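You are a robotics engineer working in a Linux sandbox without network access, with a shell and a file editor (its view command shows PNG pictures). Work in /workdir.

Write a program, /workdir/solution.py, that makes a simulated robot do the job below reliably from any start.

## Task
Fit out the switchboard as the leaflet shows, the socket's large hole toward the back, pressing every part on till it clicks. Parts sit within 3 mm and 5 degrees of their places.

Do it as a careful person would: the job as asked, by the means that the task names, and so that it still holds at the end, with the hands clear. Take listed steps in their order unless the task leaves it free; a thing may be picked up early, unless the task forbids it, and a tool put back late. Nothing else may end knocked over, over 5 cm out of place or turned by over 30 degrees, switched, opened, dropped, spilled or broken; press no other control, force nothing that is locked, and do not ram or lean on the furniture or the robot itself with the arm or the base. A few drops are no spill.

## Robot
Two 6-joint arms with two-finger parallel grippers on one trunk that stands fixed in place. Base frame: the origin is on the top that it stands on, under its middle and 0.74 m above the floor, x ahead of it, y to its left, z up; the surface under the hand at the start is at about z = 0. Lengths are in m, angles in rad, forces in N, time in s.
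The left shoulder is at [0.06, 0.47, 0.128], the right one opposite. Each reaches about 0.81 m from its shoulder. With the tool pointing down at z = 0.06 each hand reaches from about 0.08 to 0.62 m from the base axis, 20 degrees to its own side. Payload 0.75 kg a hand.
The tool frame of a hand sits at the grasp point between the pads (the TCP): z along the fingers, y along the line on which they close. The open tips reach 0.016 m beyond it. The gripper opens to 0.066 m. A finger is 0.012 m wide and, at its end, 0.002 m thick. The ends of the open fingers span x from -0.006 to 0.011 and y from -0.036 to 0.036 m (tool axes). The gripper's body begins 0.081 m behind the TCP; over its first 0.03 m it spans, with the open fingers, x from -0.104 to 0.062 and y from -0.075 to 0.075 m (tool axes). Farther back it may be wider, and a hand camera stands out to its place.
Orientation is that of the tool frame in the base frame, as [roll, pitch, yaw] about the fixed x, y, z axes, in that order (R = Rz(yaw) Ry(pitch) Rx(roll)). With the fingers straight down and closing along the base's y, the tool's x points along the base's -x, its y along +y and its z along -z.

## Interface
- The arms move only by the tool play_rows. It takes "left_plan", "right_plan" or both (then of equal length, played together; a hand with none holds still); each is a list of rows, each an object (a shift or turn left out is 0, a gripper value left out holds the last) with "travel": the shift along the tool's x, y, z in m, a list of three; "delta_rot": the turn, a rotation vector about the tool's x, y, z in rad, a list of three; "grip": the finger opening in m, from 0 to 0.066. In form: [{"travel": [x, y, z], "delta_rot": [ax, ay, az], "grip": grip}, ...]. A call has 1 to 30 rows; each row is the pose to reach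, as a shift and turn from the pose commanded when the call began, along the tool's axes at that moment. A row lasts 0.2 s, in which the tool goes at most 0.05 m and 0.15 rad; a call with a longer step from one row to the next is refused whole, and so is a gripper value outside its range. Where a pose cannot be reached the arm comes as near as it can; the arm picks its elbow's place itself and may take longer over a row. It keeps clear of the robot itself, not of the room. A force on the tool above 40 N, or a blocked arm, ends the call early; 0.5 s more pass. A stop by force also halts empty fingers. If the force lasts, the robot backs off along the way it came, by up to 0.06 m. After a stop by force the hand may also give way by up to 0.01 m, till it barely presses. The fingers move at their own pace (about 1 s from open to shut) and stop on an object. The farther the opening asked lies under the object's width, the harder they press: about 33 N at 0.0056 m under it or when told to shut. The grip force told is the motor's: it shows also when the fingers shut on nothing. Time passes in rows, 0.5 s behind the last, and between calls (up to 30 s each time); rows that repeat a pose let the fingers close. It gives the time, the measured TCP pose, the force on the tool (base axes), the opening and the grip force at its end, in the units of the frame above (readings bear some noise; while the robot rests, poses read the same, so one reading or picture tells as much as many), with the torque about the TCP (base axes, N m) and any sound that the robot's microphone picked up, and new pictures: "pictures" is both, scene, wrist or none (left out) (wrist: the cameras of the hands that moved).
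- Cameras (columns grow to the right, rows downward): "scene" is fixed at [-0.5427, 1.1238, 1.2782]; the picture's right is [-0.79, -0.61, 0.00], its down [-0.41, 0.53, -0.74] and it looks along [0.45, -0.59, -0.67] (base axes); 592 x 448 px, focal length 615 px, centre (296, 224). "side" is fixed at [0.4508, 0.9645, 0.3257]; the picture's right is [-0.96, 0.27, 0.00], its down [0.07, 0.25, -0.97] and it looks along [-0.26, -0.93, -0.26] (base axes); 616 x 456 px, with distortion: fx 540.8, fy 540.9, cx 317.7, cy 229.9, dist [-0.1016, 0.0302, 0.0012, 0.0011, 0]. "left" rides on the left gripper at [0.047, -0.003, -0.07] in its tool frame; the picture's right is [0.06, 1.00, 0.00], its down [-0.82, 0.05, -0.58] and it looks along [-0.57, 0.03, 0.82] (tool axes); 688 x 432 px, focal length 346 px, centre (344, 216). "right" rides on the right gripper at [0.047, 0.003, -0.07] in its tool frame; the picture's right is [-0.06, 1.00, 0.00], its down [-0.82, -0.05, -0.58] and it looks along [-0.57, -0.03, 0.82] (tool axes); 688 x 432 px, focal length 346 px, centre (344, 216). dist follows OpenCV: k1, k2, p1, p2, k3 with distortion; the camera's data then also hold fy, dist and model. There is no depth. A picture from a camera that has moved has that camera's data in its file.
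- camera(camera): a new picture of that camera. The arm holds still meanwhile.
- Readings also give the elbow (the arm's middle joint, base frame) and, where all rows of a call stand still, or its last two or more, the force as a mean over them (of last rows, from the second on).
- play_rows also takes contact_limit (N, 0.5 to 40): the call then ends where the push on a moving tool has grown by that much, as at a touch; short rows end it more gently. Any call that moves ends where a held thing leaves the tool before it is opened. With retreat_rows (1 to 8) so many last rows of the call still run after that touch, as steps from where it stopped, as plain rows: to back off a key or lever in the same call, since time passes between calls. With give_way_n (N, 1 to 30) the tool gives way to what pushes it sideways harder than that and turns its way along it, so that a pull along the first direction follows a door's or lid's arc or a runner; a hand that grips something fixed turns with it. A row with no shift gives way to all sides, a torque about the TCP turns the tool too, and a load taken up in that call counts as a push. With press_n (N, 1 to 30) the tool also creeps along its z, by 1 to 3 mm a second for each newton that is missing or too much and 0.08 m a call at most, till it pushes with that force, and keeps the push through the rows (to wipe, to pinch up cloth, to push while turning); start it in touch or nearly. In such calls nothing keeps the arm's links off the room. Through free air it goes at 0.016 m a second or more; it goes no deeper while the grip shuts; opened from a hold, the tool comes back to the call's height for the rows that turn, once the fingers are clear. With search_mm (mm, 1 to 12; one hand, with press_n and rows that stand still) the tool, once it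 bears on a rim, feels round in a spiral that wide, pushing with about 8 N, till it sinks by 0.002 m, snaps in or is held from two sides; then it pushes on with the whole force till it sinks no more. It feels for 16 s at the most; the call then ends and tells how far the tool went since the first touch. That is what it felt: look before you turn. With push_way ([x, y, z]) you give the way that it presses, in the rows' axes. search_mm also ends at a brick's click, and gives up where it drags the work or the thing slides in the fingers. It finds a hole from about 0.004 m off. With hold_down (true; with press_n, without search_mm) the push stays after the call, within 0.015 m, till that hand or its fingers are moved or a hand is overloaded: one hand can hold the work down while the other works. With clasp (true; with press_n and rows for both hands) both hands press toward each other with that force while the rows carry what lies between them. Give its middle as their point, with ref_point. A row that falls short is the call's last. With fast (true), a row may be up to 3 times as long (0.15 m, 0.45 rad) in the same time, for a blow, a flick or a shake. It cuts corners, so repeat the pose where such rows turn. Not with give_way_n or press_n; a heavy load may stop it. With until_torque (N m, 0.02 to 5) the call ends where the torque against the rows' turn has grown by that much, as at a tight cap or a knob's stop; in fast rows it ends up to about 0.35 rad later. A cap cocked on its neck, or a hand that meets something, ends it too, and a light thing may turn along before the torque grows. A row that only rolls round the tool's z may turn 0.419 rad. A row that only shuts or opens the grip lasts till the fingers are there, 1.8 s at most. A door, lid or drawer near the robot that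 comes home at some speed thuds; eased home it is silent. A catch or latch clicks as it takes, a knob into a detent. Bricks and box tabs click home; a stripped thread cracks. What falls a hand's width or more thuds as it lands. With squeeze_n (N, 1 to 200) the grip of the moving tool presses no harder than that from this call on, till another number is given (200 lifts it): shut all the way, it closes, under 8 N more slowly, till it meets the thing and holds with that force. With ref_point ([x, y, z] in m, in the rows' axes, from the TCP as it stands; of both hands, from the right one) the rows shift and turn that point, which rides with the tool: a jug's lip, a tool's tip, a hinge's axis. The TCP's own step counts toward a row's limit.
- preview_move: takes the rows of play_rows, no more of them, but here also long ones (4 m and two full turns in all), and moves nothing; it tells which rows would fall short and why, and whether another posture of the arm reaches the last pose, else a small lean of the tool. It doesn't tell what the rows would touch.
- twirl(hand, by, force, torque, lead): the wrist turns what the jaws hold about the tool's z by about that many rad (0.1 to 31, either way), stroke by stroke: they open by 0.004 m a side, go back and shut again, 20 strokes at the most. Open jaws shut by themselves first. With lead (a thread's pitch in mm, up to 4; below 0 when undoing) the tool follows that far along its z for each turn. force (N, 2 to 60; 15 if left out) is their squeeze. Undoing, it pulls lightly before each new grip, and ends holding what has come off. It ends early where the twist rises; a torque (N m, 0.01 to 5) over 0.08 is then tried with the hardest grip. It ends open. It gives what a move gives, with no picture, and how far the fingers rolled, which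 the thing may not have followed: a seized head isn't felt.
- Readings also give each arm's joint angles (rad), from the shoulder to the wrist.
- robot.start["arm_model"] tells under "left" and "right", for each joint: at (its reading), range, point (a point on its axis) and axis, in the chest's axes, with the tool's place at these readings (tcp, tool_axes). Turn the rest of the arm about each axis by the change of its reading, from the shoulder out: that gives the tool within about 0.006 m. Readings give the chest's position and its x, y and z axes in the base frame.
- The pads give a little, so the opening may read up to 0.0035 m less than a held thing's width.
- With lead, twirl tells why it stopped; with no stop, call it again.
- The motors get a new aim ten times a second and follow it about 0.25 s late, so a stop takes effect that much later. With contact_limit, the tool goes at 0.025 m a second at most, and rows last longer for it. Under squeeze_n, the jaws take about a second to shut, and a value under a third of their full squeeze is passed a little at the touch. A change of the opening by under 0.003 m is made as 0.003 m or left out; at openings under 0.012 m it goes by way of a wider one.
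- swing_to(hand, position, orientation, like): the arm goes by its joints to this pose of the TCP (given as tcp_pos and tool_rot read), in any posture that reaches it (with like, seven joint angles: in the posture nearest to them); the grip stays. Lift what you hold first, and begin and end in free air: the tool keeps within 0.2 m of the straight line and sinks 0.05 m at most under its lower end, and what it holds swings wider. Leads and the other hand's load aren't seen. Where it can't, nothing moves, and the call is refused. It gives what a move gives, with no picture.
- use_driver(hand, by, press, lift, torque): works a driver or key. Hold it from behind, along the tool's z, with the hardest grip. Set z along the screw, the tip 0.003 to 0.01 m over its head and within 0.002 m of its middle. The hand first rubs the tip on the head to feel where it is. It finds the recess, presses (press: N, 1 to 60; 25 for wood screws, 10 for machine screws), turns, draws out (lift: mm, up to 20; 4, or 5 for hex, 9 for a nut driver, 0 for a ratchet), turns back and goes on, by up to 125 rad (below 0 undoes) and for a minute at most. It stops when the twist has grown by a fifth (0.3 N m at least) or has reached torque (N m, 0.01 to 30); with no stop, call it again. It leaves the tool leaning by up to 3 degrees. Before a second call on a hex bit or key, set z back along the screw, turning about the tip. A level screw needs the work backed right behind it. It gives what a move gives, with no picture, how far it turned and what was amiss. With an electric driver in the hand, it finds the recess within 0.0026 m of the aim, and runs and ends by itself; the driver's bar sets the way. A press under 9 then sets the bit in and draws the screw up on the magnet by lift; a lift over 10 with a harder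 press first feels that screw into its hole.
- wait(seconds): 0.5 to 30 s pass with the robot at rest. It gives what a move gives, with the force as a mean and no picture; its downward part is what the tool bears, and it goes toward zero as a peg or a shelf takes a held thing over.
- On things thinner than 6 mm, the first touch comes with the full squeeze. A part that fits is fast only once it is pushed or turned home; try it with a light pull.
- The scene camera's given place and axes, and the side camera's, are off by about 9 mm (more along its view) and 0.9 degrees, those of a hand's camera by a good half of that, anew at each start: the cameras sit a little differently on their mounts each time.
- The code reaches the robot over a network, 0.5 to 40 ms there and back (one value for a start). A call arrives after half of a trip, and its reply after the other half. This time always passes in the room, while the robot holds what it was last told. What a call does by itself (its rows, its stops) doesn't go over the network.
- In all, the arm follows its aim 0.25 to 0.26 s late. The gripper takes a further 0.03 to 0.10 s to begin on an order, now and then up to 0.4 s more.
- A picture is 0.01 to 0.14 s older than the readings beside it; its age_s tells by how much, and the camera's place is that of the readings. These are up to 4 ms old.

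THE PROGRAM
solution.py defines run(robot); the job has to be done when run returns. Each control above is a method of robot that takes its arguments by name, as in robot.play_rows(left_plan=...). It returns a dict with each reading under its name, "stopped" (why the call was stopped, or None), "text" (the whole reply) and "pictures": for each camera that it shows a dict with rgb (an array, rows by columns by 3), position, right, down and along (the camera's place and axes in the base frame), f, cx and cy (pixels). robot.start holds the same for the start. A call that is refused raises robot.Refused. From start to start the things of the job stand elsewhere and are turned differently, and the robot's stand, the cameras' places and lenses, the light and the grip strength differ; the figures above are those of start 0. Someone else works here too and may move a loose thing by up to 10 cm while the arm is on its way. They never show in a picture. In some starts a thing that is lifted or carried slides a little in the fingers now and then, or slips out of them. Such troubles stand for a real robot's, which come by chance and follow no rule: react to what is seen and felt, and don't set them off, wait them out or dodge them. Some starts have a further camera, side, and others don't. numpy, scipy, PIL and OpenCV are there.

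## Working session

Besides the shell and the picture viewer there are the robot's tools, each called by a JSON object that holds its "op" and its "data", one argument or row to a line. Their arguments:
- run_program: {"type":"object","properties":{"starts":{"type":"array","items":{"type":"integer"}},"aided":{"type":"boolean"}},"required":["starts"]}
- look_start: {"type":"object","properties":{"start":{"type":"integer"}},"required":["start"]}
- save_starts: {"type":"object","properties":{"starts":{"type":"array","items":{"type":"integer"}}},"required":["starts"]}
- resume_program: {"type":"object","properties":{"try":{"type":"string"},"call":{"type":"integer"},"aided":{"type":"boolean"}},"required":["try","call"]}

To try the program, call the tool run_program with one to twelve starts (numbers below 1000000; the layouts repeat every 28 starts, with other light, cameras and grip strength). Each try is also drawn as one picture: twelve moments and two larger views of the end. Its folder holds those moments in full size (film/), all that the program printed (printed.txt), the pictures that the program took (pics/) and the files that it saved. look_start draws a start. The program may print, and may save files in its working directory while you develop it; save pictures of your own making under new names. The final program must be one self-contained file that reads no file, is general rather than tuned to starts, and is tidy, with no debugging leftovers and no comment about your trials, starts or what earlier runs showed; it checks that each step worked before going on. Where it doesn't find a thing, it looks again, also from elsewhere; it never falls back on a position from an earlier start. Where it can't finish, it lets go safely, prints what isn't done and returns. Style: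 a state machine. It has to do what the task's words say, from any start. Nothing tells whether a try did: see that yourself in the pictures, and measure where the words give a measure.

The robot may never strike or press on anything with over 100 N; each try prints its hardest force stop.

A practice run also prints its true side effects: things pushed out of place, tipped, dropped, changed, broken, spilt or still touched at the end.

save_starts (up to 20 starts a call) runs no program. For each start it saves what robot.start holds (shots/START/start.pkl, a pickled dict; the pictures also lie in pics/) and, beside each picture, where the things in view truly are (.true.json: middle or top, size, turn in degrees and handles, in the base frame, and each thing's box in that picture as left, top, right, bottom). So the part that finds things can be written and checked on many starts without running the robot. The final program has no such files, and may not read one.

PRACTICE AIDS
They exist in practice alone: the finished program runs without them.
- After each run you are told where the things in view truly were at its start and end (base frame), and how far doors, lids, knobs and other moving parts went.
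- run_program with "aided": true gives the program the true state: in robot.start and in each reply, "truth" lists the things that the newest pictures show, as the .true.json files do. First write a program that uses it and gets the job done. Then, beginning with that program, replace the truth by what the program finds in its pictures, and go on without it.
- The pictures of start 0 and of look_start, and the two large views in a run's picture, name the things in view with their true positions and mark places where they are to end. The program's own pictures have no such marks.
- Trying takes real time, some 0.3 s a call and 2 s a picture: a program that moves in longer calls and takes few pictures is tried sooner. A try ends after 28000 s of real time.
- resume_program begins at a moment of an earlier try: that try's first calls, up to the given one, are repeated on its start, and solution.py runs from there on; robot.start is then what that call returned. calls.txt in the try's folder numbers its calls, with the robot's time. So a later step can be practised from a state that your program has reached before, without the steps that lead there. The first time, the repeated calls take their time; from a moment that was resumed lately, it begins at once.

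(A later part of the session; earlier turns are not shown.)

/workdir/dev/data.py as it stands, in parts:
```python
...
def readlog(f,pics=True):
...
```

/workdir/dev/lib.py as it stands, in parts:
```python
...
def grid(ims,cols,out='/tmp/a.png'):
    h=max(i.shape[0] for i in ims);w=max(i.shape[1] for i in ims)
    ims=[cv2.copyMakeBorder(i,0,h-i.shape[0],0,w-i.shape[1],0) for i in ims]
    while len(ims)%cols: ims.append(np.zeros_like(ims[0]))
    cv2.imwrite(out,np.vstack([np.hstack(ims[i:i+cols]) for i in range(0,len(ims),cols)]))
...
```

{"op": "run_program", "data": {
  "starts": [0,15],
  "aided": true
}}

```text
start 0: the program ran to its end; ended at 230 s after 126 calls; force stops 0; side effects: none; picture: runs/010_start0/film.png
truly, at the start (base frame, m): switchboard box middle [0.293, 0.007, 0.019], turned -90.0 degrees; red main switch middle [0.253, 0.331, 0.02], turned -90.0 degrees; black fuse base middle [0.253, -0.239, 0.019], turned -90.0 degrees; orange neon indicator middle [0.253, 0.203, 0.02], turned -90.0 degrees; white switch module middle [0.253, -0.137, 0.02], turned -90.0 degrees; grey fan regulator middle [0.253, -0.302, 0.024], turned -90.0 degrees; three pin socket module middle [0.253, 0.267, 0.019], turned -90.0 degrees; white switch module middle [0.237, 0.373, 0.017], turned -96.0 degrees; white switch module middle [0.348, 0.155, 0.02], turned -90.0 degrees; white switch module middle [0.401, -0.154, 0.013], turned -9.0 degrees; green bell push middle [0.253, -0.188, 0.021], turned -90.0 degrees; china fuse carrier middle [0.351, 0.249, 0.014], turned 9.0 degrees; black regulator knob middle [0.167, -0.383, 0.008], turned 27.0 degrees; gold cover frame middle [0.373, 0.411, 0.009], turned -114.0 degrees; gold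 cover frame middle [0.38, -0.354, 0.009], turned -94.0 degrees; switchboard leaflet middle [0.534, 0.043, 0.133], turned -89.0 degrees
truly, at the end (base frame, m): switchboard box middle [0.293, 0.007, 0.019], turned -90.0 degrees; red main switch middle [0.255, 0.018, 0.037], turned -90.0 degrees; black fuse base middle [0.253, -0.239, 0.019], turned -90.0 degrees; orange neon indicator middle [0.255, -0.004, 0.037], turned -90.0 degrees; white switch module middle [0.253, -0.137, 0.02], turned -90.0 degrees; grey fan regulator middle [0.253, -0.302, 0.024], turned -90.0 degrees; three pin socket module middle [0.278, 0.054, 0.051], turned -92.0 degrees; white switch module middle [0.237, 0.373, 0.017], turned -96.0 degrees; white switch module middle [0.331, 0.018, 0.037], turned -90.0 degrees; white switch module middle [0.401, -0.154, 0.013], turned -9.0 degrees; green bell push middle [0.253, -0.188, 0.021], turned -90.0 degrees; china fuse carrier middle [0.351, 0.249, 0.014], turned 9.0 degrees; black regulator knob middle [0.167, -0.383, 0.008], turned 27.0 degrees; gold cover frame middle [0.373, 0.411, 0.009], turned -114.0 degrees; gold cover frame middle [0.38, -0.354, 0.009], turned -94.0 degrees; right module board middle [0.303, -0.253, 0.003], turned -90.0 degrees
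230.2

start 15: the program ran to its end; ended at 171 s after 96 calls; force stops 0; side effects: none; picture: runs/010_start15/film.png
truly, at the start (base frame, m): switchboard box middle [0.243, 0.007, 0.019], turned -90.0 degrees; red main switch middle [0.175, 0.334, 0.017], turned 19.0 degrees; black fuse base middle [0.203, -0.239, 0.019], turned -90.0 degrees; orange neon indicator middle [0.203, 0.203, 0.02], turned -90.0 degrees; white switch module middle [0.203, -0.137, 0.02], turned -90.0 degrees; grey fan regulator middle [0.174, -0.384, 0.024], turned 73.0 degrees; three pin socket module middle [0.203, 0.267, 0.019], turned -90.0 degrees; white switch module middle [0.222, 0.417, 0.013], turned 71.0 degrees; white switch module middle [0.298, 0.155, 0.02], turned -90.0 degrees; white switch module middle [0.298, -0.141, 0.02], turned -90.0 degrees; green bell push middle [0.279, -0.307, 0.017], turned -24.0 degrees; china fuse carrier middle [0.203, 0.153, 0.017], turned -90.0 degrees; black regulator knob middle [0.113, -0.271, 0.008], turned 157.0 degrees; gold cover frame middle [0.314, 0.414, 0.009], turned 98.0 degrees; gold cover frame middle [0.309, -0.402, 0.008], turned 7.0 degrees; switchboard leaflet middle [0.492, 0.073, 0.133], turned -92.0 degrees
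truly, at the end (base frame, m): switchboard box middle [0.243, 0.007, 0.019], turned -90.0 degrees; red main switch middle [0.175, 0.334, 0.017], turned 19.0 degrees; black fuse base middle [0.203, -0.239, 0.019], turned -90.0 degrees; orange neon indicator middle [0.205, -0.004, 0.037], turned -90.0 degrees; white switch module middle [0.203, -0.137, 0.02], turned -90.0 degrees; grey fan regulator middle [0.174, -0.384, 0.024], turned 73.0 degrees; three pin socket module middle [0.205, 0.053, 0.043], turned -90.0 degrees; white switch module middle [0.222, 0.417, 0.013], turned 71.0 degrees; white switch module middle [0.281, 0.018, 0.037], turned -90.0 degrees; white switch module middle [0.298, -0.141, 0.02], turned -90.0 degrees; green bell push middle [0.279, -0.307, 0.017], turned -24.0 degrees; china fuse carrier middle [0.203, 0.153, 0.017], turned -90.0 degrees; black regulator knob middle [0.113, -0.271, 0.008], turned 157.0 degrees; gold cover frame middle [0.314, 0.414, 0.009], turned 98.0 degrees; gold cover frame middle [0.309, -0.402, 0.008], turned 7.0 degrees; left module board middle [0.253, 0.267, 0.003], turned -90.0 degrees
170.9
```

```bash
cd /workdir/runs; cut -c1-330 010_start0/notes.txt; echo; cut -c1-330 010_start15/notes.txt
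```

```text
[7] left box 0.883454442024231 [285.41  -3.88  38.  ] [-0.   -6.15 -7.74 83.52 -6.94 -1.33 -0.15  2.11  3.99] 0.03515100601597133
[9] left box 0.9391977787017822 [286.57  -3.66  38.  ] [ -0.     0.81 -14.39  76.95 -12.7   39.24  -0.38   1.42   4.26] 0.9518902933644728
[11] left box 0.9035742282867432 [286.82  -3.18  38.  ] [ -0.     2.4  -16.92  77.31  -8.14  30.26  -0.39   1.3    4.27] 0.8507085339870198
[13] left box 0.9245045781135559 [286.68  -3.24  38.  ] [ -0.     2.58 -16.66  77.41  -7.43  27.88  -0.42   1.18   4.15] 0.8314774426404247
[15] left box 0.922365128993988 [286.73  -2.99  38.  ] [ -0.     2.2  -16.59  76.67  -7.79  28.87  -0.36   1.13   4.02] 0.9303223858494952
[17] left box 0.9327242374420166 [287.02  -3.14  38.  ] [ -0.     1.85 -17.02  76.61  -7.68  27.35  -0.22   1.05   3.96] 0.9487898885868121
[19] switch [345.67 144.14  21.98] 0.4962540701648281 0.9521304368972778
[25] at [ 0.24 -1.31  0.27 -0.02 -0.11 -0.14]
[26] grip 43.9 33.5
[28] hand [-0.5   0.24  0.64 -0.16 -0.49 -0.07] 0.9534456133842468 43.9
[30] box [ 0.28  0.08  0.01  0.18 -0.25  0.14] 0.8372830152511597 H [-0.3   0.02  0.95  0.07  1.    0.03] 0.9180566668510437 off [-2.74 -1.79 31.8   0.72  0.08 -0.17]
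[34] h 24 [-0.25 -1.51 24.92 -0.1   0.08 -0.24]
[35] box [-0.03 -0.38  0.27 -0.13 -0.03 -0.09] 0.8509133458137512 H [-0.16  0.01  0.43  0.17  0.25  0.08] 0.9384275078773499 off [-0.23 -1.24 24.22  0.28  0.28 -0.23]
[36] h 17 [ 0.17  0.22 17.36  0.27 -0.02 -0.18]
[37] seen [ 0.36 -0.27 17.23  0.33 -0.19 -0.14] 0.8404316306114197 0.9597495198249817 68.8
[38] {'press_n': 15} [ 0.11 -0.86 11.28 -1.14 -1.   -0.16] [-4.4, 4.1, 15.4] 72.5 {"left joints allow a turn about the tool's z of": [2.443, -3.491]}
[39] seen [ 0.02 -0.54 12.38 -0.03 -1.07  0.02] 0.8529605865478516 0.930780827999115 slid [ 0.49 -0.14 -0.9  -0.03  1.09 -0.19] box [-0.05  0.18 -0.2  -0.02  0.02  0.03]
[40] {'press_n': 20, 'search_mm': 3} [ 0.19 -1.02 -2.02 -2.54 -0.58  0.08] [2.4, -5.3, 5.0] 77.2 {'stopped': 'stopped in row 15 (left hand): it sank and bears again, or is held from two sides; the commanded pose is now the measured one', "left joints allow a turn about the tool's z of": [2.443, -3.491], 'the left tool went since
[41] seen [ 1.06  2.   -1.5   5.91 -1.34  0.6 ] 0.8527796864509583 0.7680205702781677 slid [ 3.4   0.75 -0.42 -0.53  8.35 -0.53] box [-0.02  0.28 -0.24 -0.12  0.04  0.14]
[45] [([0.253, -0.137, 0.02], -90.0, 0), ([0.237, 0.373, 0.017], -96.0, 84), ([0.331, 0.018, 0.037], -90.0, 0), ([0.401, -0.154, 0.013], -9.0, 104)]
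[47] neon [252.   192.94  19.86] 0.11982672124968474 0.7079846858978271
[50] at [ 0.52 -0.58 -0.34 -0.25 -0.21 -0.07]
[51] grip 43.9 33.4
[53] hand [-0.02  0.44 -0.56 -0.23  0.22 -0.19] 0.7127954959869385 43.9
[55] box [-0.32  0.21 -0.12  0.02  0.4   0.01] 0.6975741982460022 H [ 0.19  0.01  0.1  -0.15  0.25 -0.07] 0.7024038434028625 off [-1.37  1.36 32.88  0.05 -0.7   0.13]
[59] h 24 [ 0.05  1.01 25.98  0.28 -0.12 -0.06]
[60] box [-0.22  0.03  0.02  0.16 -0.    0.  ] 0.7312929034233093 H [ 0.   -0.01  0.04  0.04  0.16  0.1 ] 0.7121286392211914 off [ 0.26  0.99 25.96  0.28 -0.08 -0.17]
[64] h 17 [ 0.58 -1.12 18.61 -0.23 -0.12 -0.05]
[65] seen [ 0.44 -1.12 18.7  -0.28  0.32 -0.08] 0.7486476898193359 0.7156097292900085 105.5
[66] {'press_n': 15, 'search_mm': 3} [ 0.25 -0.34 -0.1  -3.4  -0.91  0.1 ] [2.5, -4.8, 6.0] 115.1 {'stopped': 'stopped in row 15 (left hand): it sank and bears again, or is held from two sides; the commanded pose is now the measured one', "left joints allow a turn about the tool's z of": [2.618, -3.491], 'the left tool went sinc
[67] seen [ 0.02 -0.47  0.44 -5.85 -0.43  0.16] 0.7710287570953369 0.5137032270431519 slid [-0.37 -0.01 -0.48  0.13 -2.58 -0.23] box [ 0.18 -0.1   0.12 -0.13 -0.27  0.15]
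[71] [([0.255, -0.004, 0.037], -90.0, 0)]
[73] socket [253.36 257.78  21.67] 0.5061178229565718 0.9718567132949829
[75] at [-0.29  0.52 -1.03  0.02  0.06  0.67]
[76] grip 43.9 32.8
[78] hand [ 0.01 -0.38  0.12  0.62 -0.69 -0.07] 0.8606133460998535 43.9
[80] box [ 0.54 -1.16 -2.09 -1.57 -0.67  0.07] 0.6322804093360901 H [ 0.21  0.03 -0.26  0.07  0.73  0.07] 0.8914023041725159 off [ 0.4   2.97 39.01  2.1   0.82 -0.07]
[84] h 24 [-1.37 -0.22 23.16  0.    0.26  0.01]
[85] box [-0.61 -0.21 -0.48 -0.41 -0.66  0.26] 0.5781273245811462 H [-0.14 -0.04  0.47 -0.13  0.11 -0.09] 0.8857284188270569 off [-0.61  0.01 23.92  0.52  0.8  -0.15]
[89] h 17 [ 2.33 -0.84 19.88 -0.58 -0.2   0.24]
[90] seen [ 3.68 -0.45 20.59 -0.35  0.45  0.01] 0.5484464168548584 0.8860403299331665 143.5
[91] {'press_n': 20} [ 2.31 -1.04 19.85 -0.7  -0.43  0.15] [-1.2, 4.1, 21.8] 147.1 {"left joints allow a turn about the tool's z of": [2.618, -3.491]}
[92] seen [ 1.71 -0.96 19.48 -1.07 -0.88  0.44] 0.4621584415435791 0.8974534869194031 slid [-0.04  0.02 -0.02 -0.16 -0.35 -0.13] box [ 0.49 -0.22  0.2   0.    0.3  -0.16]
[93] {'press_n': 20, 'search_mm': 3} [ 9.68  0.46 19.7   0.35  0.13  2.2 ] [0.2, 2.7, 12.0] 162.8 {"left joints allow a turn about the tool's z of": [2.618, -3.316], 'the left tool went since the first touch': [0.0077, 0.0015, -0.0001]}
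[94] seen [ 9.92  1.31 18.36 -1.02 -0.74  2.12] 0.47111836075782776 0.9061000943183899 slid [ 0.02 -0.02 -0.43  0.08 -0.57 -0.34] box [ 0.06 -0.58  0.52  0.81  0.94  0.39]
[95] {'press_n': 28, 'search_mm': 3} [18.    2.02 20.1  -0.56  0.12 -1.71] [-1.5, -6.6, 12.3] 176.8 {"left joints allow a turn about the tool's z of": [2.443, -3.491], 'the left tool went since the first touch': [0.0082, 0.002, 0.0003]}
[96] seen [16.4   3.45 20.59 -1.02 -1.18 -0.97] 0.565130889415741 0.8785334825515747 slid [ 0.04 -0.06 -0.56  0.03 -0.2  -0.47] box [ 1.36 -1.54 -1.    0.23  1.36 -0.26]
[99] [([0.278, 0.053, 0.051], -93.0, 0)]
[101] main [254.94 321.69  21.81] 0.5177630993132682 0.9286764860153198
[104] at [-0.11  0.27 -0.44  0.26  0.14 -0.26]
[105] grip 43.9 31.9
[107] hand [-0.25 -0.21  1.04 -0.23 -0.39  0.05] 0.9437116980552673 43.9
[110] box [ 0.26  1.52  3.15  1.99  1.41 -0.42] 0.5780836939811707 H [-0.23  0.04  0.82 -0.    1.08 -0.02] 0.9248291254043579 off [-2.78 -1.74 26.38 -0.84 -1.74  0.18]
[114] h 24 [-0.2  -0.8  24.57 -0.41 -0.11 -0.16]
[115] box [ 0.16 -0.24 -0.61 -0.05  0.11  0.01] 0.5664555430412292 H [-0.02  0.04  0.06  0.04 -0.04  0.02] 0.7723413109779358 off [-0.32 -0.57 25.06 -0.4  -0.17 -0.19]
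[119] h 17 [-1.17  0.78 16.43 -0.09 -0.04 -0.1 ]
[120] seen [-1.74 -0.   15.93  0.85 -2.   -2.15] 0.4958590269088745 0.5715583562850952 207.6
[121] {'press_n': 20, 'search_mm': 3} [ 0.04 -1.06 -1.54 -1.78  0.04  0.13] [-5.3, 7.8, 10.4] 226.7 {"left joints allow a turn about the tool's z of": [2.443, -3.491], 'the left tool went since the first touch': [0.0002, -0.0003, -0.0003]}
[122] seen [-1.07  1.52 -2.12  7.1  -0.51 -0.02] 0.4664860963821411 0.43860331177711487 slid [ 3.61 -1.24 -0.48 -0.2   9.13  0.47] box [-0.08  0.82  0.9   0.23 -0.   -0.4 ]
[126] [([0.255, 0.018, 0.037], -90.0, 0)]

[8] left box 0.9752451777458191 [239.32   4.73  38.  ] [-0.   -4.13 -2.4   9.04 18.51  2.53 -0.01  2.38  4.  ] 0.018719637340808504
[10] left box 0.9744055271148682 [238.54   4.47  38.  ] [  0.     0.73 -11.18  11.59  23.23  11.65   0.1    1.64   3.72] 0.23659981529749033
[12] left box 0.9466750621795654 [237.22   4.74  38.  ] [ 0.   -2.54 -8.7  13.36 25.47 -0.98  0.32  1.99  3.36] 0.7030248688213293
[14] left box 0.9778527021408081 [236.86   5.15  38.  ] [-0.   -4.17 -6.87 13.1  25.28 -1.99  0.42  1.91  2.56] 0.7115522455056819
[16] left box 0.9394951462745667 [237.85   5.46  38.  ] [-0.   -3.64 -7.02 12.75 24.67 -2.22  0.38  1.88  2.5 ] 0.6352841915609749
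[18] left box 0.9527014493942261 [236.85   5.29  38.  ] [-0.   -3.94 -7.36 13.67 24.8   5.95  0.42  1.96  2.37] 0.7356070133555794
[20] switch [292.79 152.3   21.3 ] 0.06801527114607246 0.9763846397399902
[22] at [ 1.03  0.69  0.29  0.03 -0.26 -0.26]
[23] grip 43.8 32.6
[25] hand [-0.3   0.85 -0.19 -0.53 -0.47 -0.06] 0.9890992641448975 43.8
[27] box [ 0.29 -0.23  0.1  -0.17 -0.21  0.02] 0.8877227306365967 H [-0.29 -0.01  0.83 -0.09  0.62 -0.  ] 0.962466299533844 off [-2.75  0.19 32.76  1.03  0.31  0.  ]
[31] h 24 [ 0.77  0.49 24.15 -0.07 -0.3  -0.01]
[32] box [0.12 0.15 0.05 0.13 0.01 0.01] 0.9058444499969482 H [-0.14 -0.    0.36 -0.01  0.19 -0.02] 0.9770887494087219 off [ 0.65  0.19 23.73 -0.01 -0.32  0.  ]
[35] h 17 [ 0.54  0.14 17.07  0.22  0.01  0.  ]
[36] seen [ 0.46  0.16 16.84  0.12 -0.29  0.05] 0.904039204120636 0.9677960276603699 65.4
[37] {'press_n': 15} [ 0.09 -1.24 -1.42 -1.1  -0.43  0.19] [-4.9, 8.0, 16.2] 69.1 {"left joints allow a turn about the tool's z of": [2.443, -3.491]}
[38] seen [ 0.6  -1.71 -1.08 -8.45 -0.45  0.05] 0.8451974391937256 0.9450640082359314 slid [-0.58  0.27 -0.16 -0.22 -7.4   0.  ] box [-0.22 -0.19 -0.21 -0.05 -0.09  0.13]
[42] [([0.203, -0.137, 0.02], -90.0, 0), ([0.222, 0.417, 0.013], 71.0, 105), ([0.281, 0.018, 0.037], -90.0, 0), ([0.298, -0.141, 0.02], -90.0, 0)]
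[44] neon [198.28 200.11  20.1 ] 0.21226548230825312 0.7409034371376038
[48] at [ 0.46 -0.07 -0.21  0.05 -0.04 -0.25]
[49] grip 43.8 32.8
[51] hand [-0.12  0.42 -0.54 -0.34 -0.05 -0.29] 0.7697245478630066 43.8
[53] box [-0.17 -0.99  0.48  0.09  0.04 -0.07] 0.795037567615509 H [ 0.15 -0.02 -0.01 -0.    0.1   0.04] 0.8079771399497986 off [ 0.07  1.22 34.57 -0.34 -0.03  0.1 ]
[57] h 24 [-0.87  0.05 24.23  0.12  0.19 -0.18]
[58] box [-0.   -0.03 -0.06  0.09  0.06  0.08] 0.7982324957847595 H [ 0.    0.01  0.06 -0.04  0.01 -0.11] 0.8375285863876343 off [-0.87  0.13 24.21  0.03  0.09 -0.14]
[62] h 17 [ 0.38  1.12 16.62  0.09 -0.04  0.11]
[63] seen [ 0.3   1.02 16.6   0.45  0.12 -0.08] 0.7868666648864746 0.8127840161323547 97.9
[64] {'press_n': 15, 'search_mm': 3} [ 0.34 -0.9  -1.3  -1.34 -0.02  0.11] [-0.9, -0.1, -0.6] 102.9 {'stopped': 'stopped in row 15 (left hand): it sank and bears again, or is held from two sides; the commanded pose is now the measured one', "left joints allow a turn about the tool's z of": [2.618, -3.316], 'the left tool went si
[65] seen [ 0.5   2.25 -0.94  6.3  -1.1   0.51] 0.7906497716903687 0.8186256885528564 slid [ 3.08  0.18 -0.27 -1.12  7.54 -0.3 ] box [ 0.09 -0.13 -0.09 -0.12 -0.15 -0.09]
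[68] [([0.205, -0.004, 0.037], -90.0, 0)]
[70] socket [198.44 264.48  21.07] 0.3455620852011046 0.9408863186836243
[73] at [-0.55  0.19 -0.13 -0.07 -0.01 -0.21]
[74] grip 43.8 32.7
[76] hand [-0.51 -0.73 -0.12 -0.14 -0.54 -0.25] 0.883461058139801 43.8
[78] box [-0.02 -0.08 -0.24 -0.4   0.05 -0.12] 0.7312759757041931 H [ 0.17  0.11 -0.39 -0.02  0.18 -0.08] 0.87109375 off [-0.52  0.54 36.36  0.53 -0.24  0.15]
[81] h 24 [-0.55  0.18 23.94 -0.1  -0.    0.07]
[82] box [-0.1  -0.26 -0.33 -0.2   0.17 -0.18] 0.6734115481376648 H [-0.   -0.12  0.02 -0.04  0.02  0.02] 0.9148234724998474 off [-0.71  0.32 24.3   0.11 -0.21  0.24]
[86] h 17 [-1.36 -0.93 18.49 -0.29  0.03 -0.04]
[87] seen [-1.29 -0.93 18.24 -0.2   0.38 -0.24] 0.6747077107429504 0.8606389164924622 130.0
[88] {'press_n': 20} [-0.22 -3.07 13.51 -1.04 -0.3   0.16] [-3.1, 8.0, 21.0] 133.7 {"left joints allow a turn about the tool's z of": [2.618, -3.316]}
[89] seen [ 0.23 -3.57 12.96 -5.55  0.42 -0.22] 0.8160440921783447 0.8539965152740479 slid [-0.2  -0.08 -0.37  0.42 -4.02  0.1 ] box [-0.31  0.49  0.69  0.49 -0.24  0.29]
[90] {'press_n': 20, 'search_mm': 3} [-0.17 -2.79 12.66 -0.69  0.09  0.26] [-5.3, 8.8, 10.5] 150.6 {"left joints allow a turn about the tool's z of": [2.618, -3.316], 'the left tool went since the first touch': [0.0002, 0.0, -0.0009]}
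[91] seen [ 0.33 -3.56 12.41 -7.83  1.17 -0.02] 0.8092394471168518 0.8771425485610962 slid [-0.41 -0.09 -0.68  0.71 -6.77  0.05] box [-0.38  0.54  0.81  0.38 -0.26  0.26]
[92] {'press_n': 28, 'search_mm': 3} [-0.72  2.12  4.79 -1.8  -0.17  0.08] [0.0, -0.1, 4.5] 168.3 {'stopped': 'stopped in row 15 (left hand): it sank and bears again, or is held from two sides; the commanded pose is now the measured one', "left joints allow a turn about the tool's z of": [2.618, -3.316], 'the left tool went sinc
[93] seen [ -1.12   4.19  10.38 -17.14   1.19  -0.37] 0.6117738485336304 0.8763429522514343 slid [ -0.42  -0.12  -3.09   1.29 -16.1    0.29] box [ 0.48 -2.22 -2.04 -0.73  0.22  0.25]
[96] [([0.205, 0.053, 0.043], -90.0, 20)]
```

```bash
cd /workdir/dev; python3 -c "
from data import *
L=readlog('010_start0');L2=readlog('010_start15')
print(L[40][2]['text'][:900]);print(L[121][2]['text'][:600]);print(L2[37][2]['text'][:600])
ims=[L[i][2]['pictures']['left']['rgb'][:,:,::-1] for i in (37,39,41,90,122)]+[L2[i][2]['pictures']['left']['rgb'][:,:,::-1] for i in (38,87,89,93)]
grid(ims,3)
print([ (i,r['text'].count('click')) for LL in (L,L2) for i,(n,k,r) in enumerate(LL) if 'click' in r.get('text','') or 'sound' in r.get('text','')])
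"
```

```text
t: 77.2
left_tcp_pos: [0.3353, 0.0166, 0.0535]
left_tool_rot: [3.07, -0.003, 1.498]
left_wrist_force: [2.4, -5.3, 5.0]
left_mean force: [-4.14, 4.38, 10.11]
left_moment: [0.03, 0.3, 0.0]
left_opening: 0.0439
left_gripper_force: 33.2
left_joint angles: [1.049, 0.667, 0.0, 1.155, -0.065, 1.285, -0.579]
left_elbow: [0.176, 0.2691, 0.3271]
right_tcp_pos: [0.2996, -0.3803, 0.227]
right_tool_rot: [3.126, 0.028, 3.138]
right_wrist_force: [0.5, 0.1, 0.7]
right_mean force: [0.36, 0.16, -0.11]
right_moment: [-0.01, -0.01, -0.02]
right_opening: 0.066
right_gripper_force: 0.0
right_joint angles: [0.354, -0.361, 0.0, 1.943, 0.005, 1.529, 0.356]
right_elbow: [0.0132, -0.4869, 0.4301]
left joints allow a turn about the tool's z of: [2.443, -3.491]
the left tool went since the first touch: [0.0002, 0.0001, -0.0132]
chest position: [0.0001, 0.0, 0.1281]
chest axes: [[1.0, 0.0, 0.0001], [0.0, 1.0, 0.0], [
t: 226.7
left_tcp_pos: [0.2607, 0.0181, 0.0525]
left_tool_rot: [3.095, -0.015, 1.485]
left_wrist_force: [-5.3, 7.8, 10.4]
left_mean force: [-1.72, 0.88, 8.64]
left_moment: [0.05, -0.06, -0.06]
left_opening: 0.0439
left_gripper_force: 33.1
left_joint angles: [1.173, 0.559, 0.0, 1.347, -0.052, 1.227, -0.468]
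left_elbow: [0.141, 0.2768, 0.351]
right_tcp_pos: [0.2995, -0.3804, 0.2273]
right_tool_rot: [3.126, 0.029, 3.14]
right_wrist_force: [-0.5, 0.0, -0.7]
right_mean force: [-0.02, 0.05, 0.02]
right_moment: [0.01, -0.02, 0.01]
right_opening: 0.066
right_gripper_force: 0.0
right_joint angles: [0.3
t: 69.1
left_tcp_pos: [0.2796, 0.012, 0.0556]
left_tool_rot: [3.115, 0.038, 1.545]
left_wrist_force: [-4.9, 8.0, 16.2]
left_mean force: [-1.95, 3.31, 10.46]
left_moment: [0.43, 0.32, -0.06]
left_opening: 0.0438
left_gripper_force: 33.1
left_joint angles: [1.126, 0.576, 0.0, 1.307, -0.007, 1.213, -0.468]
left_elbow: [0.152, 0.277, 0.3471]
right_tcp_pos: [0.2991, -0.3789, 0.2257]
right_tool_rot: [3.138, 0.019, -3.141]
right_wrist_force: [-0.1, 0.8, -0.2]
right_mean force: [0.52, 0.19, -0.14]
right_moment: [-0.01, 0.02, 0.01]
right_opening: 0.0659
right_gripper_force: 0.1
right_joint angles: [0.3
[]
```

View /tmp/a.png

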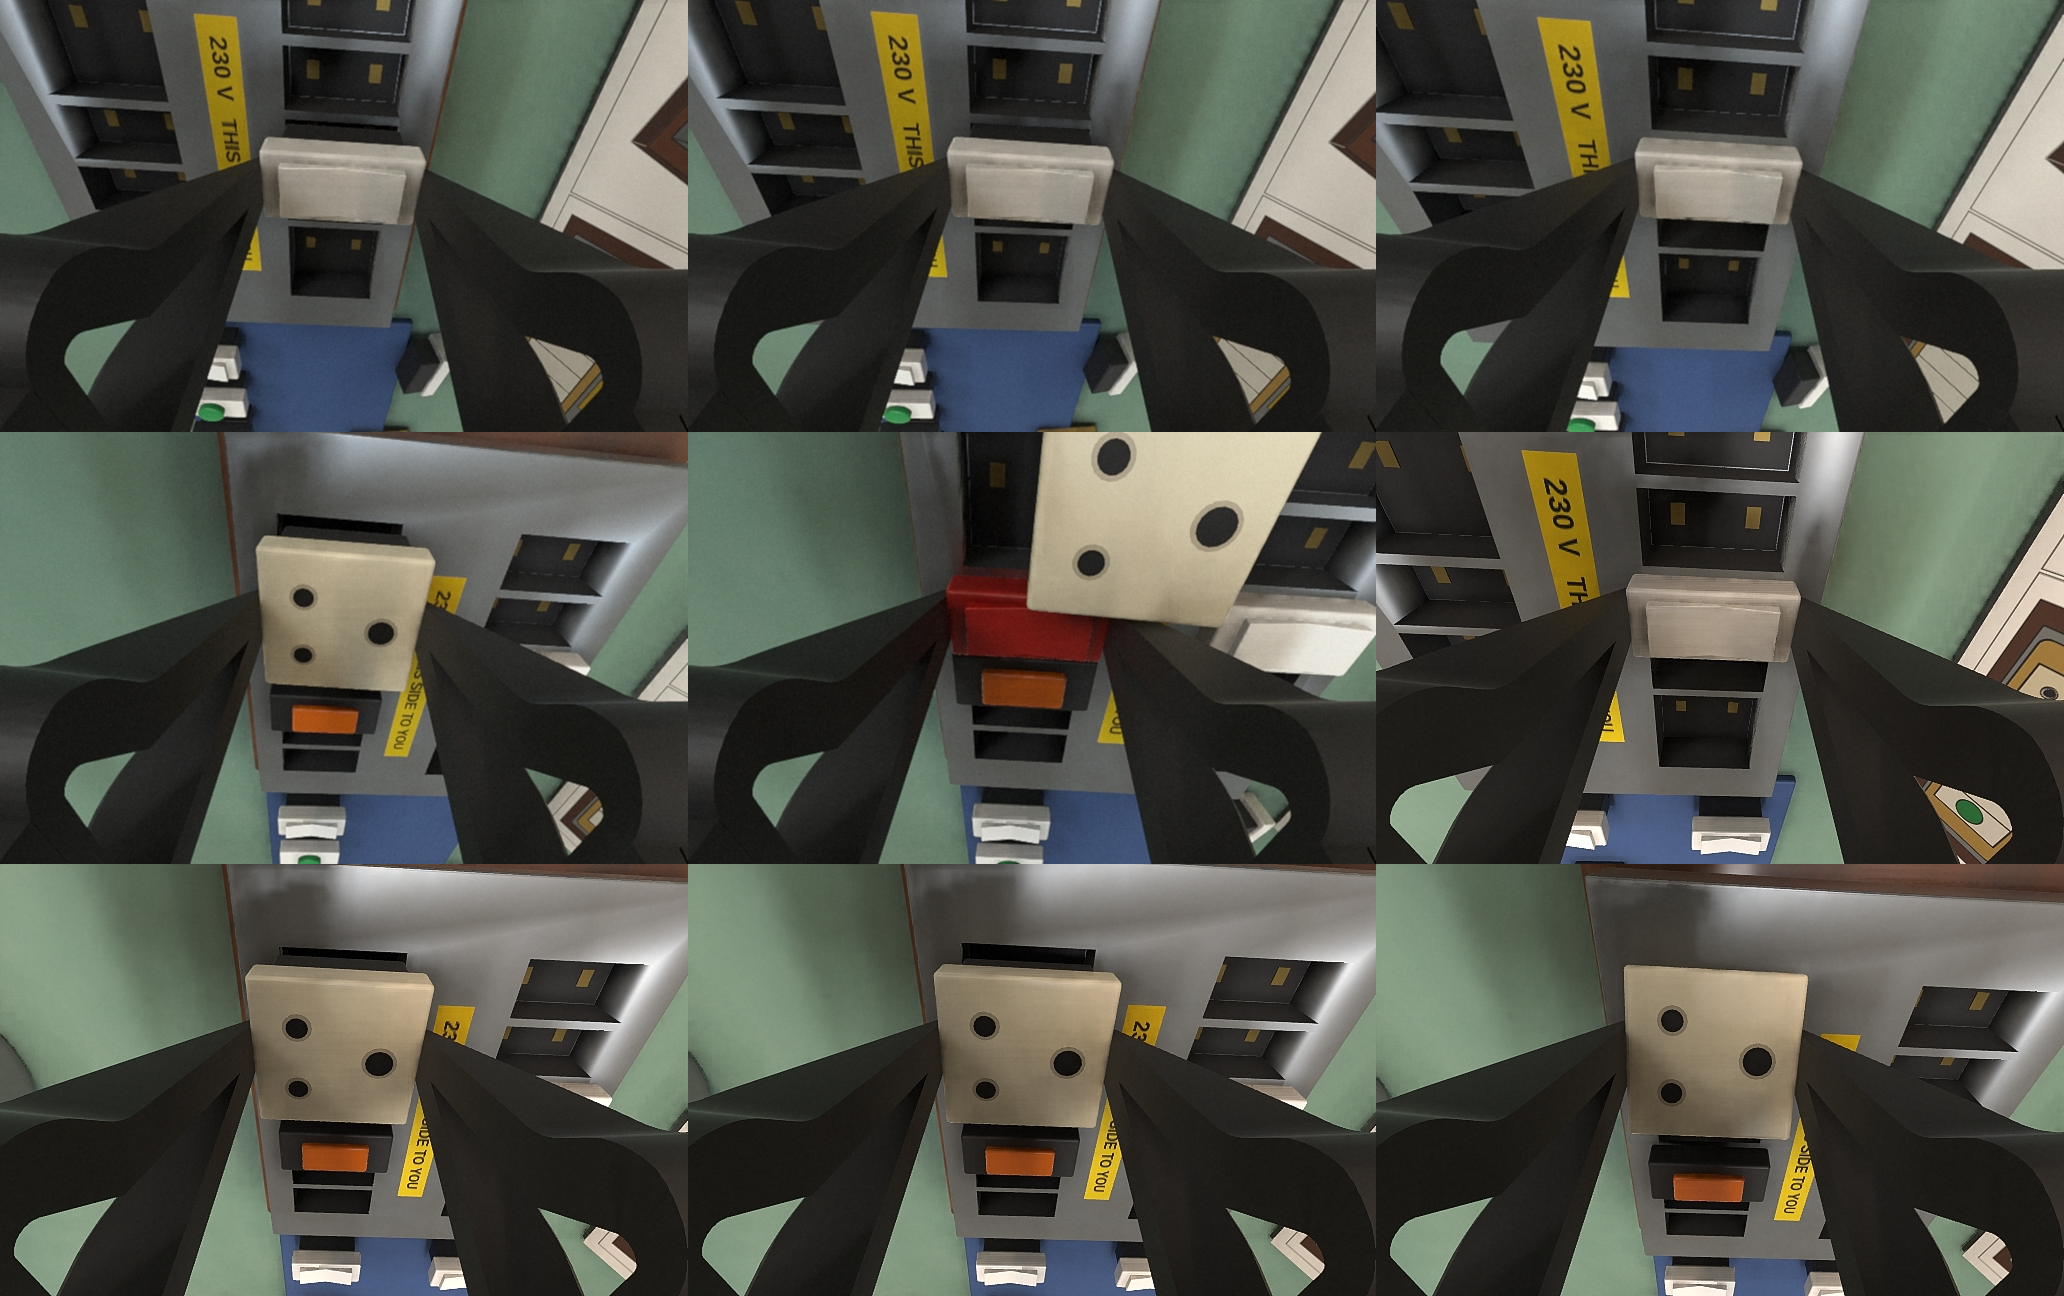

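```bash
cd /workdir; sed -n 34,42p runs/010_start15/calls.txt | cut -c1-200; cat > solution.py <<'E'
def run(robot):
    def show(tag,r):
        print(tag,r['t'],r['left_tcp_pos'],r['left_wrist_force'],r.get('left_mean force'),r['left_opening'],{k:v for k,v in r.items() if not k.startswith(('left','right','chest')) and k not in('text','pictures','truth','t') and v},[(t['centre'],t['tilt']) for t in r.get('truth',[]) if 'white' in t['name'] and abs(t['centre'][1])<.08])
    print([k for k in robot.start if not k.startswith(('left','right'))])
    still=[{'travel':[0,0,0]}]
    for f in (10,15,20,25,30):
        show(f,robot.play_rows(left_plan=still*20,press_n=f,pictures='wrist'))
        r=robot.play_rows(left_plan=[{'travel':[0,0,-.001*i]} for i in range(1,11)]+[{'travel':[0,0,-.01]}]*2,pictures='wrist');show('pull',r)
E
```

```text
34 64.5 s play_rows
35 65.4 s play_rows
36 65.4 s camera
37 69.1 s play_rows
38 69.1 s camera
39 70.3 s play_rows
40 71.7 s play_rows
41 72.6 s play_rows
42 72.6 s camera
```

{"op": "resume_program", "data": {
  "try": "010_start15",
  "call": 37,
  "aided": true
}}

```text
start 15: the program ran to its end; ended at 103 s after 10 calls; force stops 1, the hardest at 44 N; side effects: sb switch2 is still touched; picture: runs/011_start15/film.png
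truly, at the start (base frame, m): switchboard box middle [0.243, 0.007, 0.019], turned -90.0 degrees; red main switch middle [0.175, 0.334, 0.017], turned 19.0 degrees; black fuse base middle [0.203, -0.239, 0.019], turned -90.0 degrees; orange neon indicator middle [0.203, 0.203, 0.02], turned -90.0 degrees; white switch module middle [0.203, -0.137, 0.02], turned -90.0 degrees; grey fan regulator middle [0.174, -0.384, 0.024], turned 73.0 degrees; three pin socket module middle [0.203, 0.267, 0.019], turned -90.0 degrees; white switch module middle [0.222, 0.417, 0.013], turned 71.0 degrees; white switch module middle [0.298, 0.155, 0.02], turned -90.0 degrees; white switch module middle [0.298, -0.141, 0.02], turned -90.0 degrees; green bell push middle [0.279, -0.307, 0.017], turned -24.0 degrees; china fuse carrier middle [0.203, 0.153, 0.017], turned -90.0 degrees; black regulator knob middle [0.113, -0.271, 0.008], turned 157.0 degrees; gold cover frame middle [0.314, 0.414, 0.009], turned 98.0 degrees; gold cover frame middle [0.309, -0.402, 0.008], turned 7.0 degrees; switchboard leaflet middle [0.492, 0.073, 0.133], turned -92.0 degrees
truly, at the end (base frame, m): switchboard box middle [0.243, 0.007, 0.019], turned -90.0 degrees; red main switch middle [0.175, 0.334, 0.017], turned 19.0 degrees; black fuse base middle [0.203, -0.239, 0.019], turned -90.0 degrees; orange neon indicator middle [0.203, 0.203, 0.02], turned -90.0 degrees; white switch module middle [0.203, -0.137, 0.02], turned -90.0 degrees; grey fan regulator middle [0.174, -0.384, 0.024], turned 73.0 degrees; three pin socket module middle [0.203, 0.267, 0.019], turned -90.0 degrees; white switch module middle [0.222, 0.417, 0.013], turned 71.0 degrees; white switch module middle [0.281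, 0.018, 0.041], turned -90.0 degrees; white switch module middle [0.298, -0.141, 0.02], turned -90.0 degrees; green bell push middle [0.279, -0.307, 0.017], turned -24.0 degrees; china fuse carrier middle [0.203, 0.153, 0.017], turned -90.0 degrees; black regulator knob middle [0.113, -0.271, 0.008], turned 157.0 degrees; gold cover frame middle [0.314, 0.414, 0.009], turned 98.0 degrees; gold cover frame middle [0.309, -0.402, 0.008], turned 7.0 degrees; switchboard leaflet middle [0.492, 0.073, 0.133], turned -92.0 degrees
['stopped', 'text', 't', 'chest position', 'chest axes', 'truth', 'pictures', 'arm_model']
10 73.6 [0.2798, 0.0117, 0.0554] [-4.4, 10.0, 11.1] [-4.87, 8.77, 11.65] 0.0438 {} [([0.281, 0.018, 0.037], 0)]
pull 76.5 [0.2795, 0.0122, 0.0559] [-2.1, 4.1, -0.7] [-2.38, 4.36, -1.47] 0.0438 {} [([0.281, 0.018, 0.038], 0)]
15 81.1 [0.2798, 0.0117, 0.0554] [-4.8, 10.1, 17.6] [-5.07, 9.26, 15.18] 0.0438 {} [([0.281, 0.018, 0.037], 0)]
pull 84.0 [0.2798, 0.0117, 0.0555] [-3.3, 6.3, 1.0] [-3.13, 5.49, 0.65] 0.0438 {} [([0.281, 0.018, 0.037], 0)]
20 88.5 [0.2798, 0.0116, 0.0553] [-6.5, 11.9, 21.4] [-6.12, 11.96, 19.63] 0.0438 {} [([0.281, 0.018, 0.037], 0)]
pull 91.5 [0.2798, 0.0116, 0.0554] [-5.1, 8.7, 6.1] [-4.72, 8.71, 6.02] 0.0438 {} [([0.281, 0.018, 0.037], 0)]
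25 96.0 [0.2798, 0.0113, 0.0549] [-8.3, 14.6, 26.0] [-7.59, 14.51, 24.43] 0.0438 {} [([0.281, 0.018, 0.037], 0)]
pull 99.0 [0.2798, 0.0112, 0.0549] [-5.9, 10.6, 12.1] [-5.72, 11.25, 11.5] 0.0438 {} [([0.281, 0.018, 0.037], 0)]
30 100.4 [0.2797, 0.0114, 0.0549] [-1.2, 0.2, -0.2] [-7.57, 14.64, 23.07] 0.0438 {'stopped': 'stopped in row 5 (left hand): the force on the tool passed its limit at 44 N (the readings are from after the stop); the commanded pose is now the measured one', 'stops so far': '1, the hardest at 44 N', 'stopped in row 5 (left hand)': 'the force on the tool passed its limit at 44 N (the readings are from after the stop); the commanded pose is now the measured one'} [([0.281, 0.018, 0.037], 0)]
pull 103.4 [0.2794, 0.0118, 0.0585] [0.9, -2.6, -3.4] [1.02, -2.71, -2.95] 0.0438 {'stops so far': '1, the hardest at 44 N'} [([0.281, 0.018, 0.041], 1)]
```

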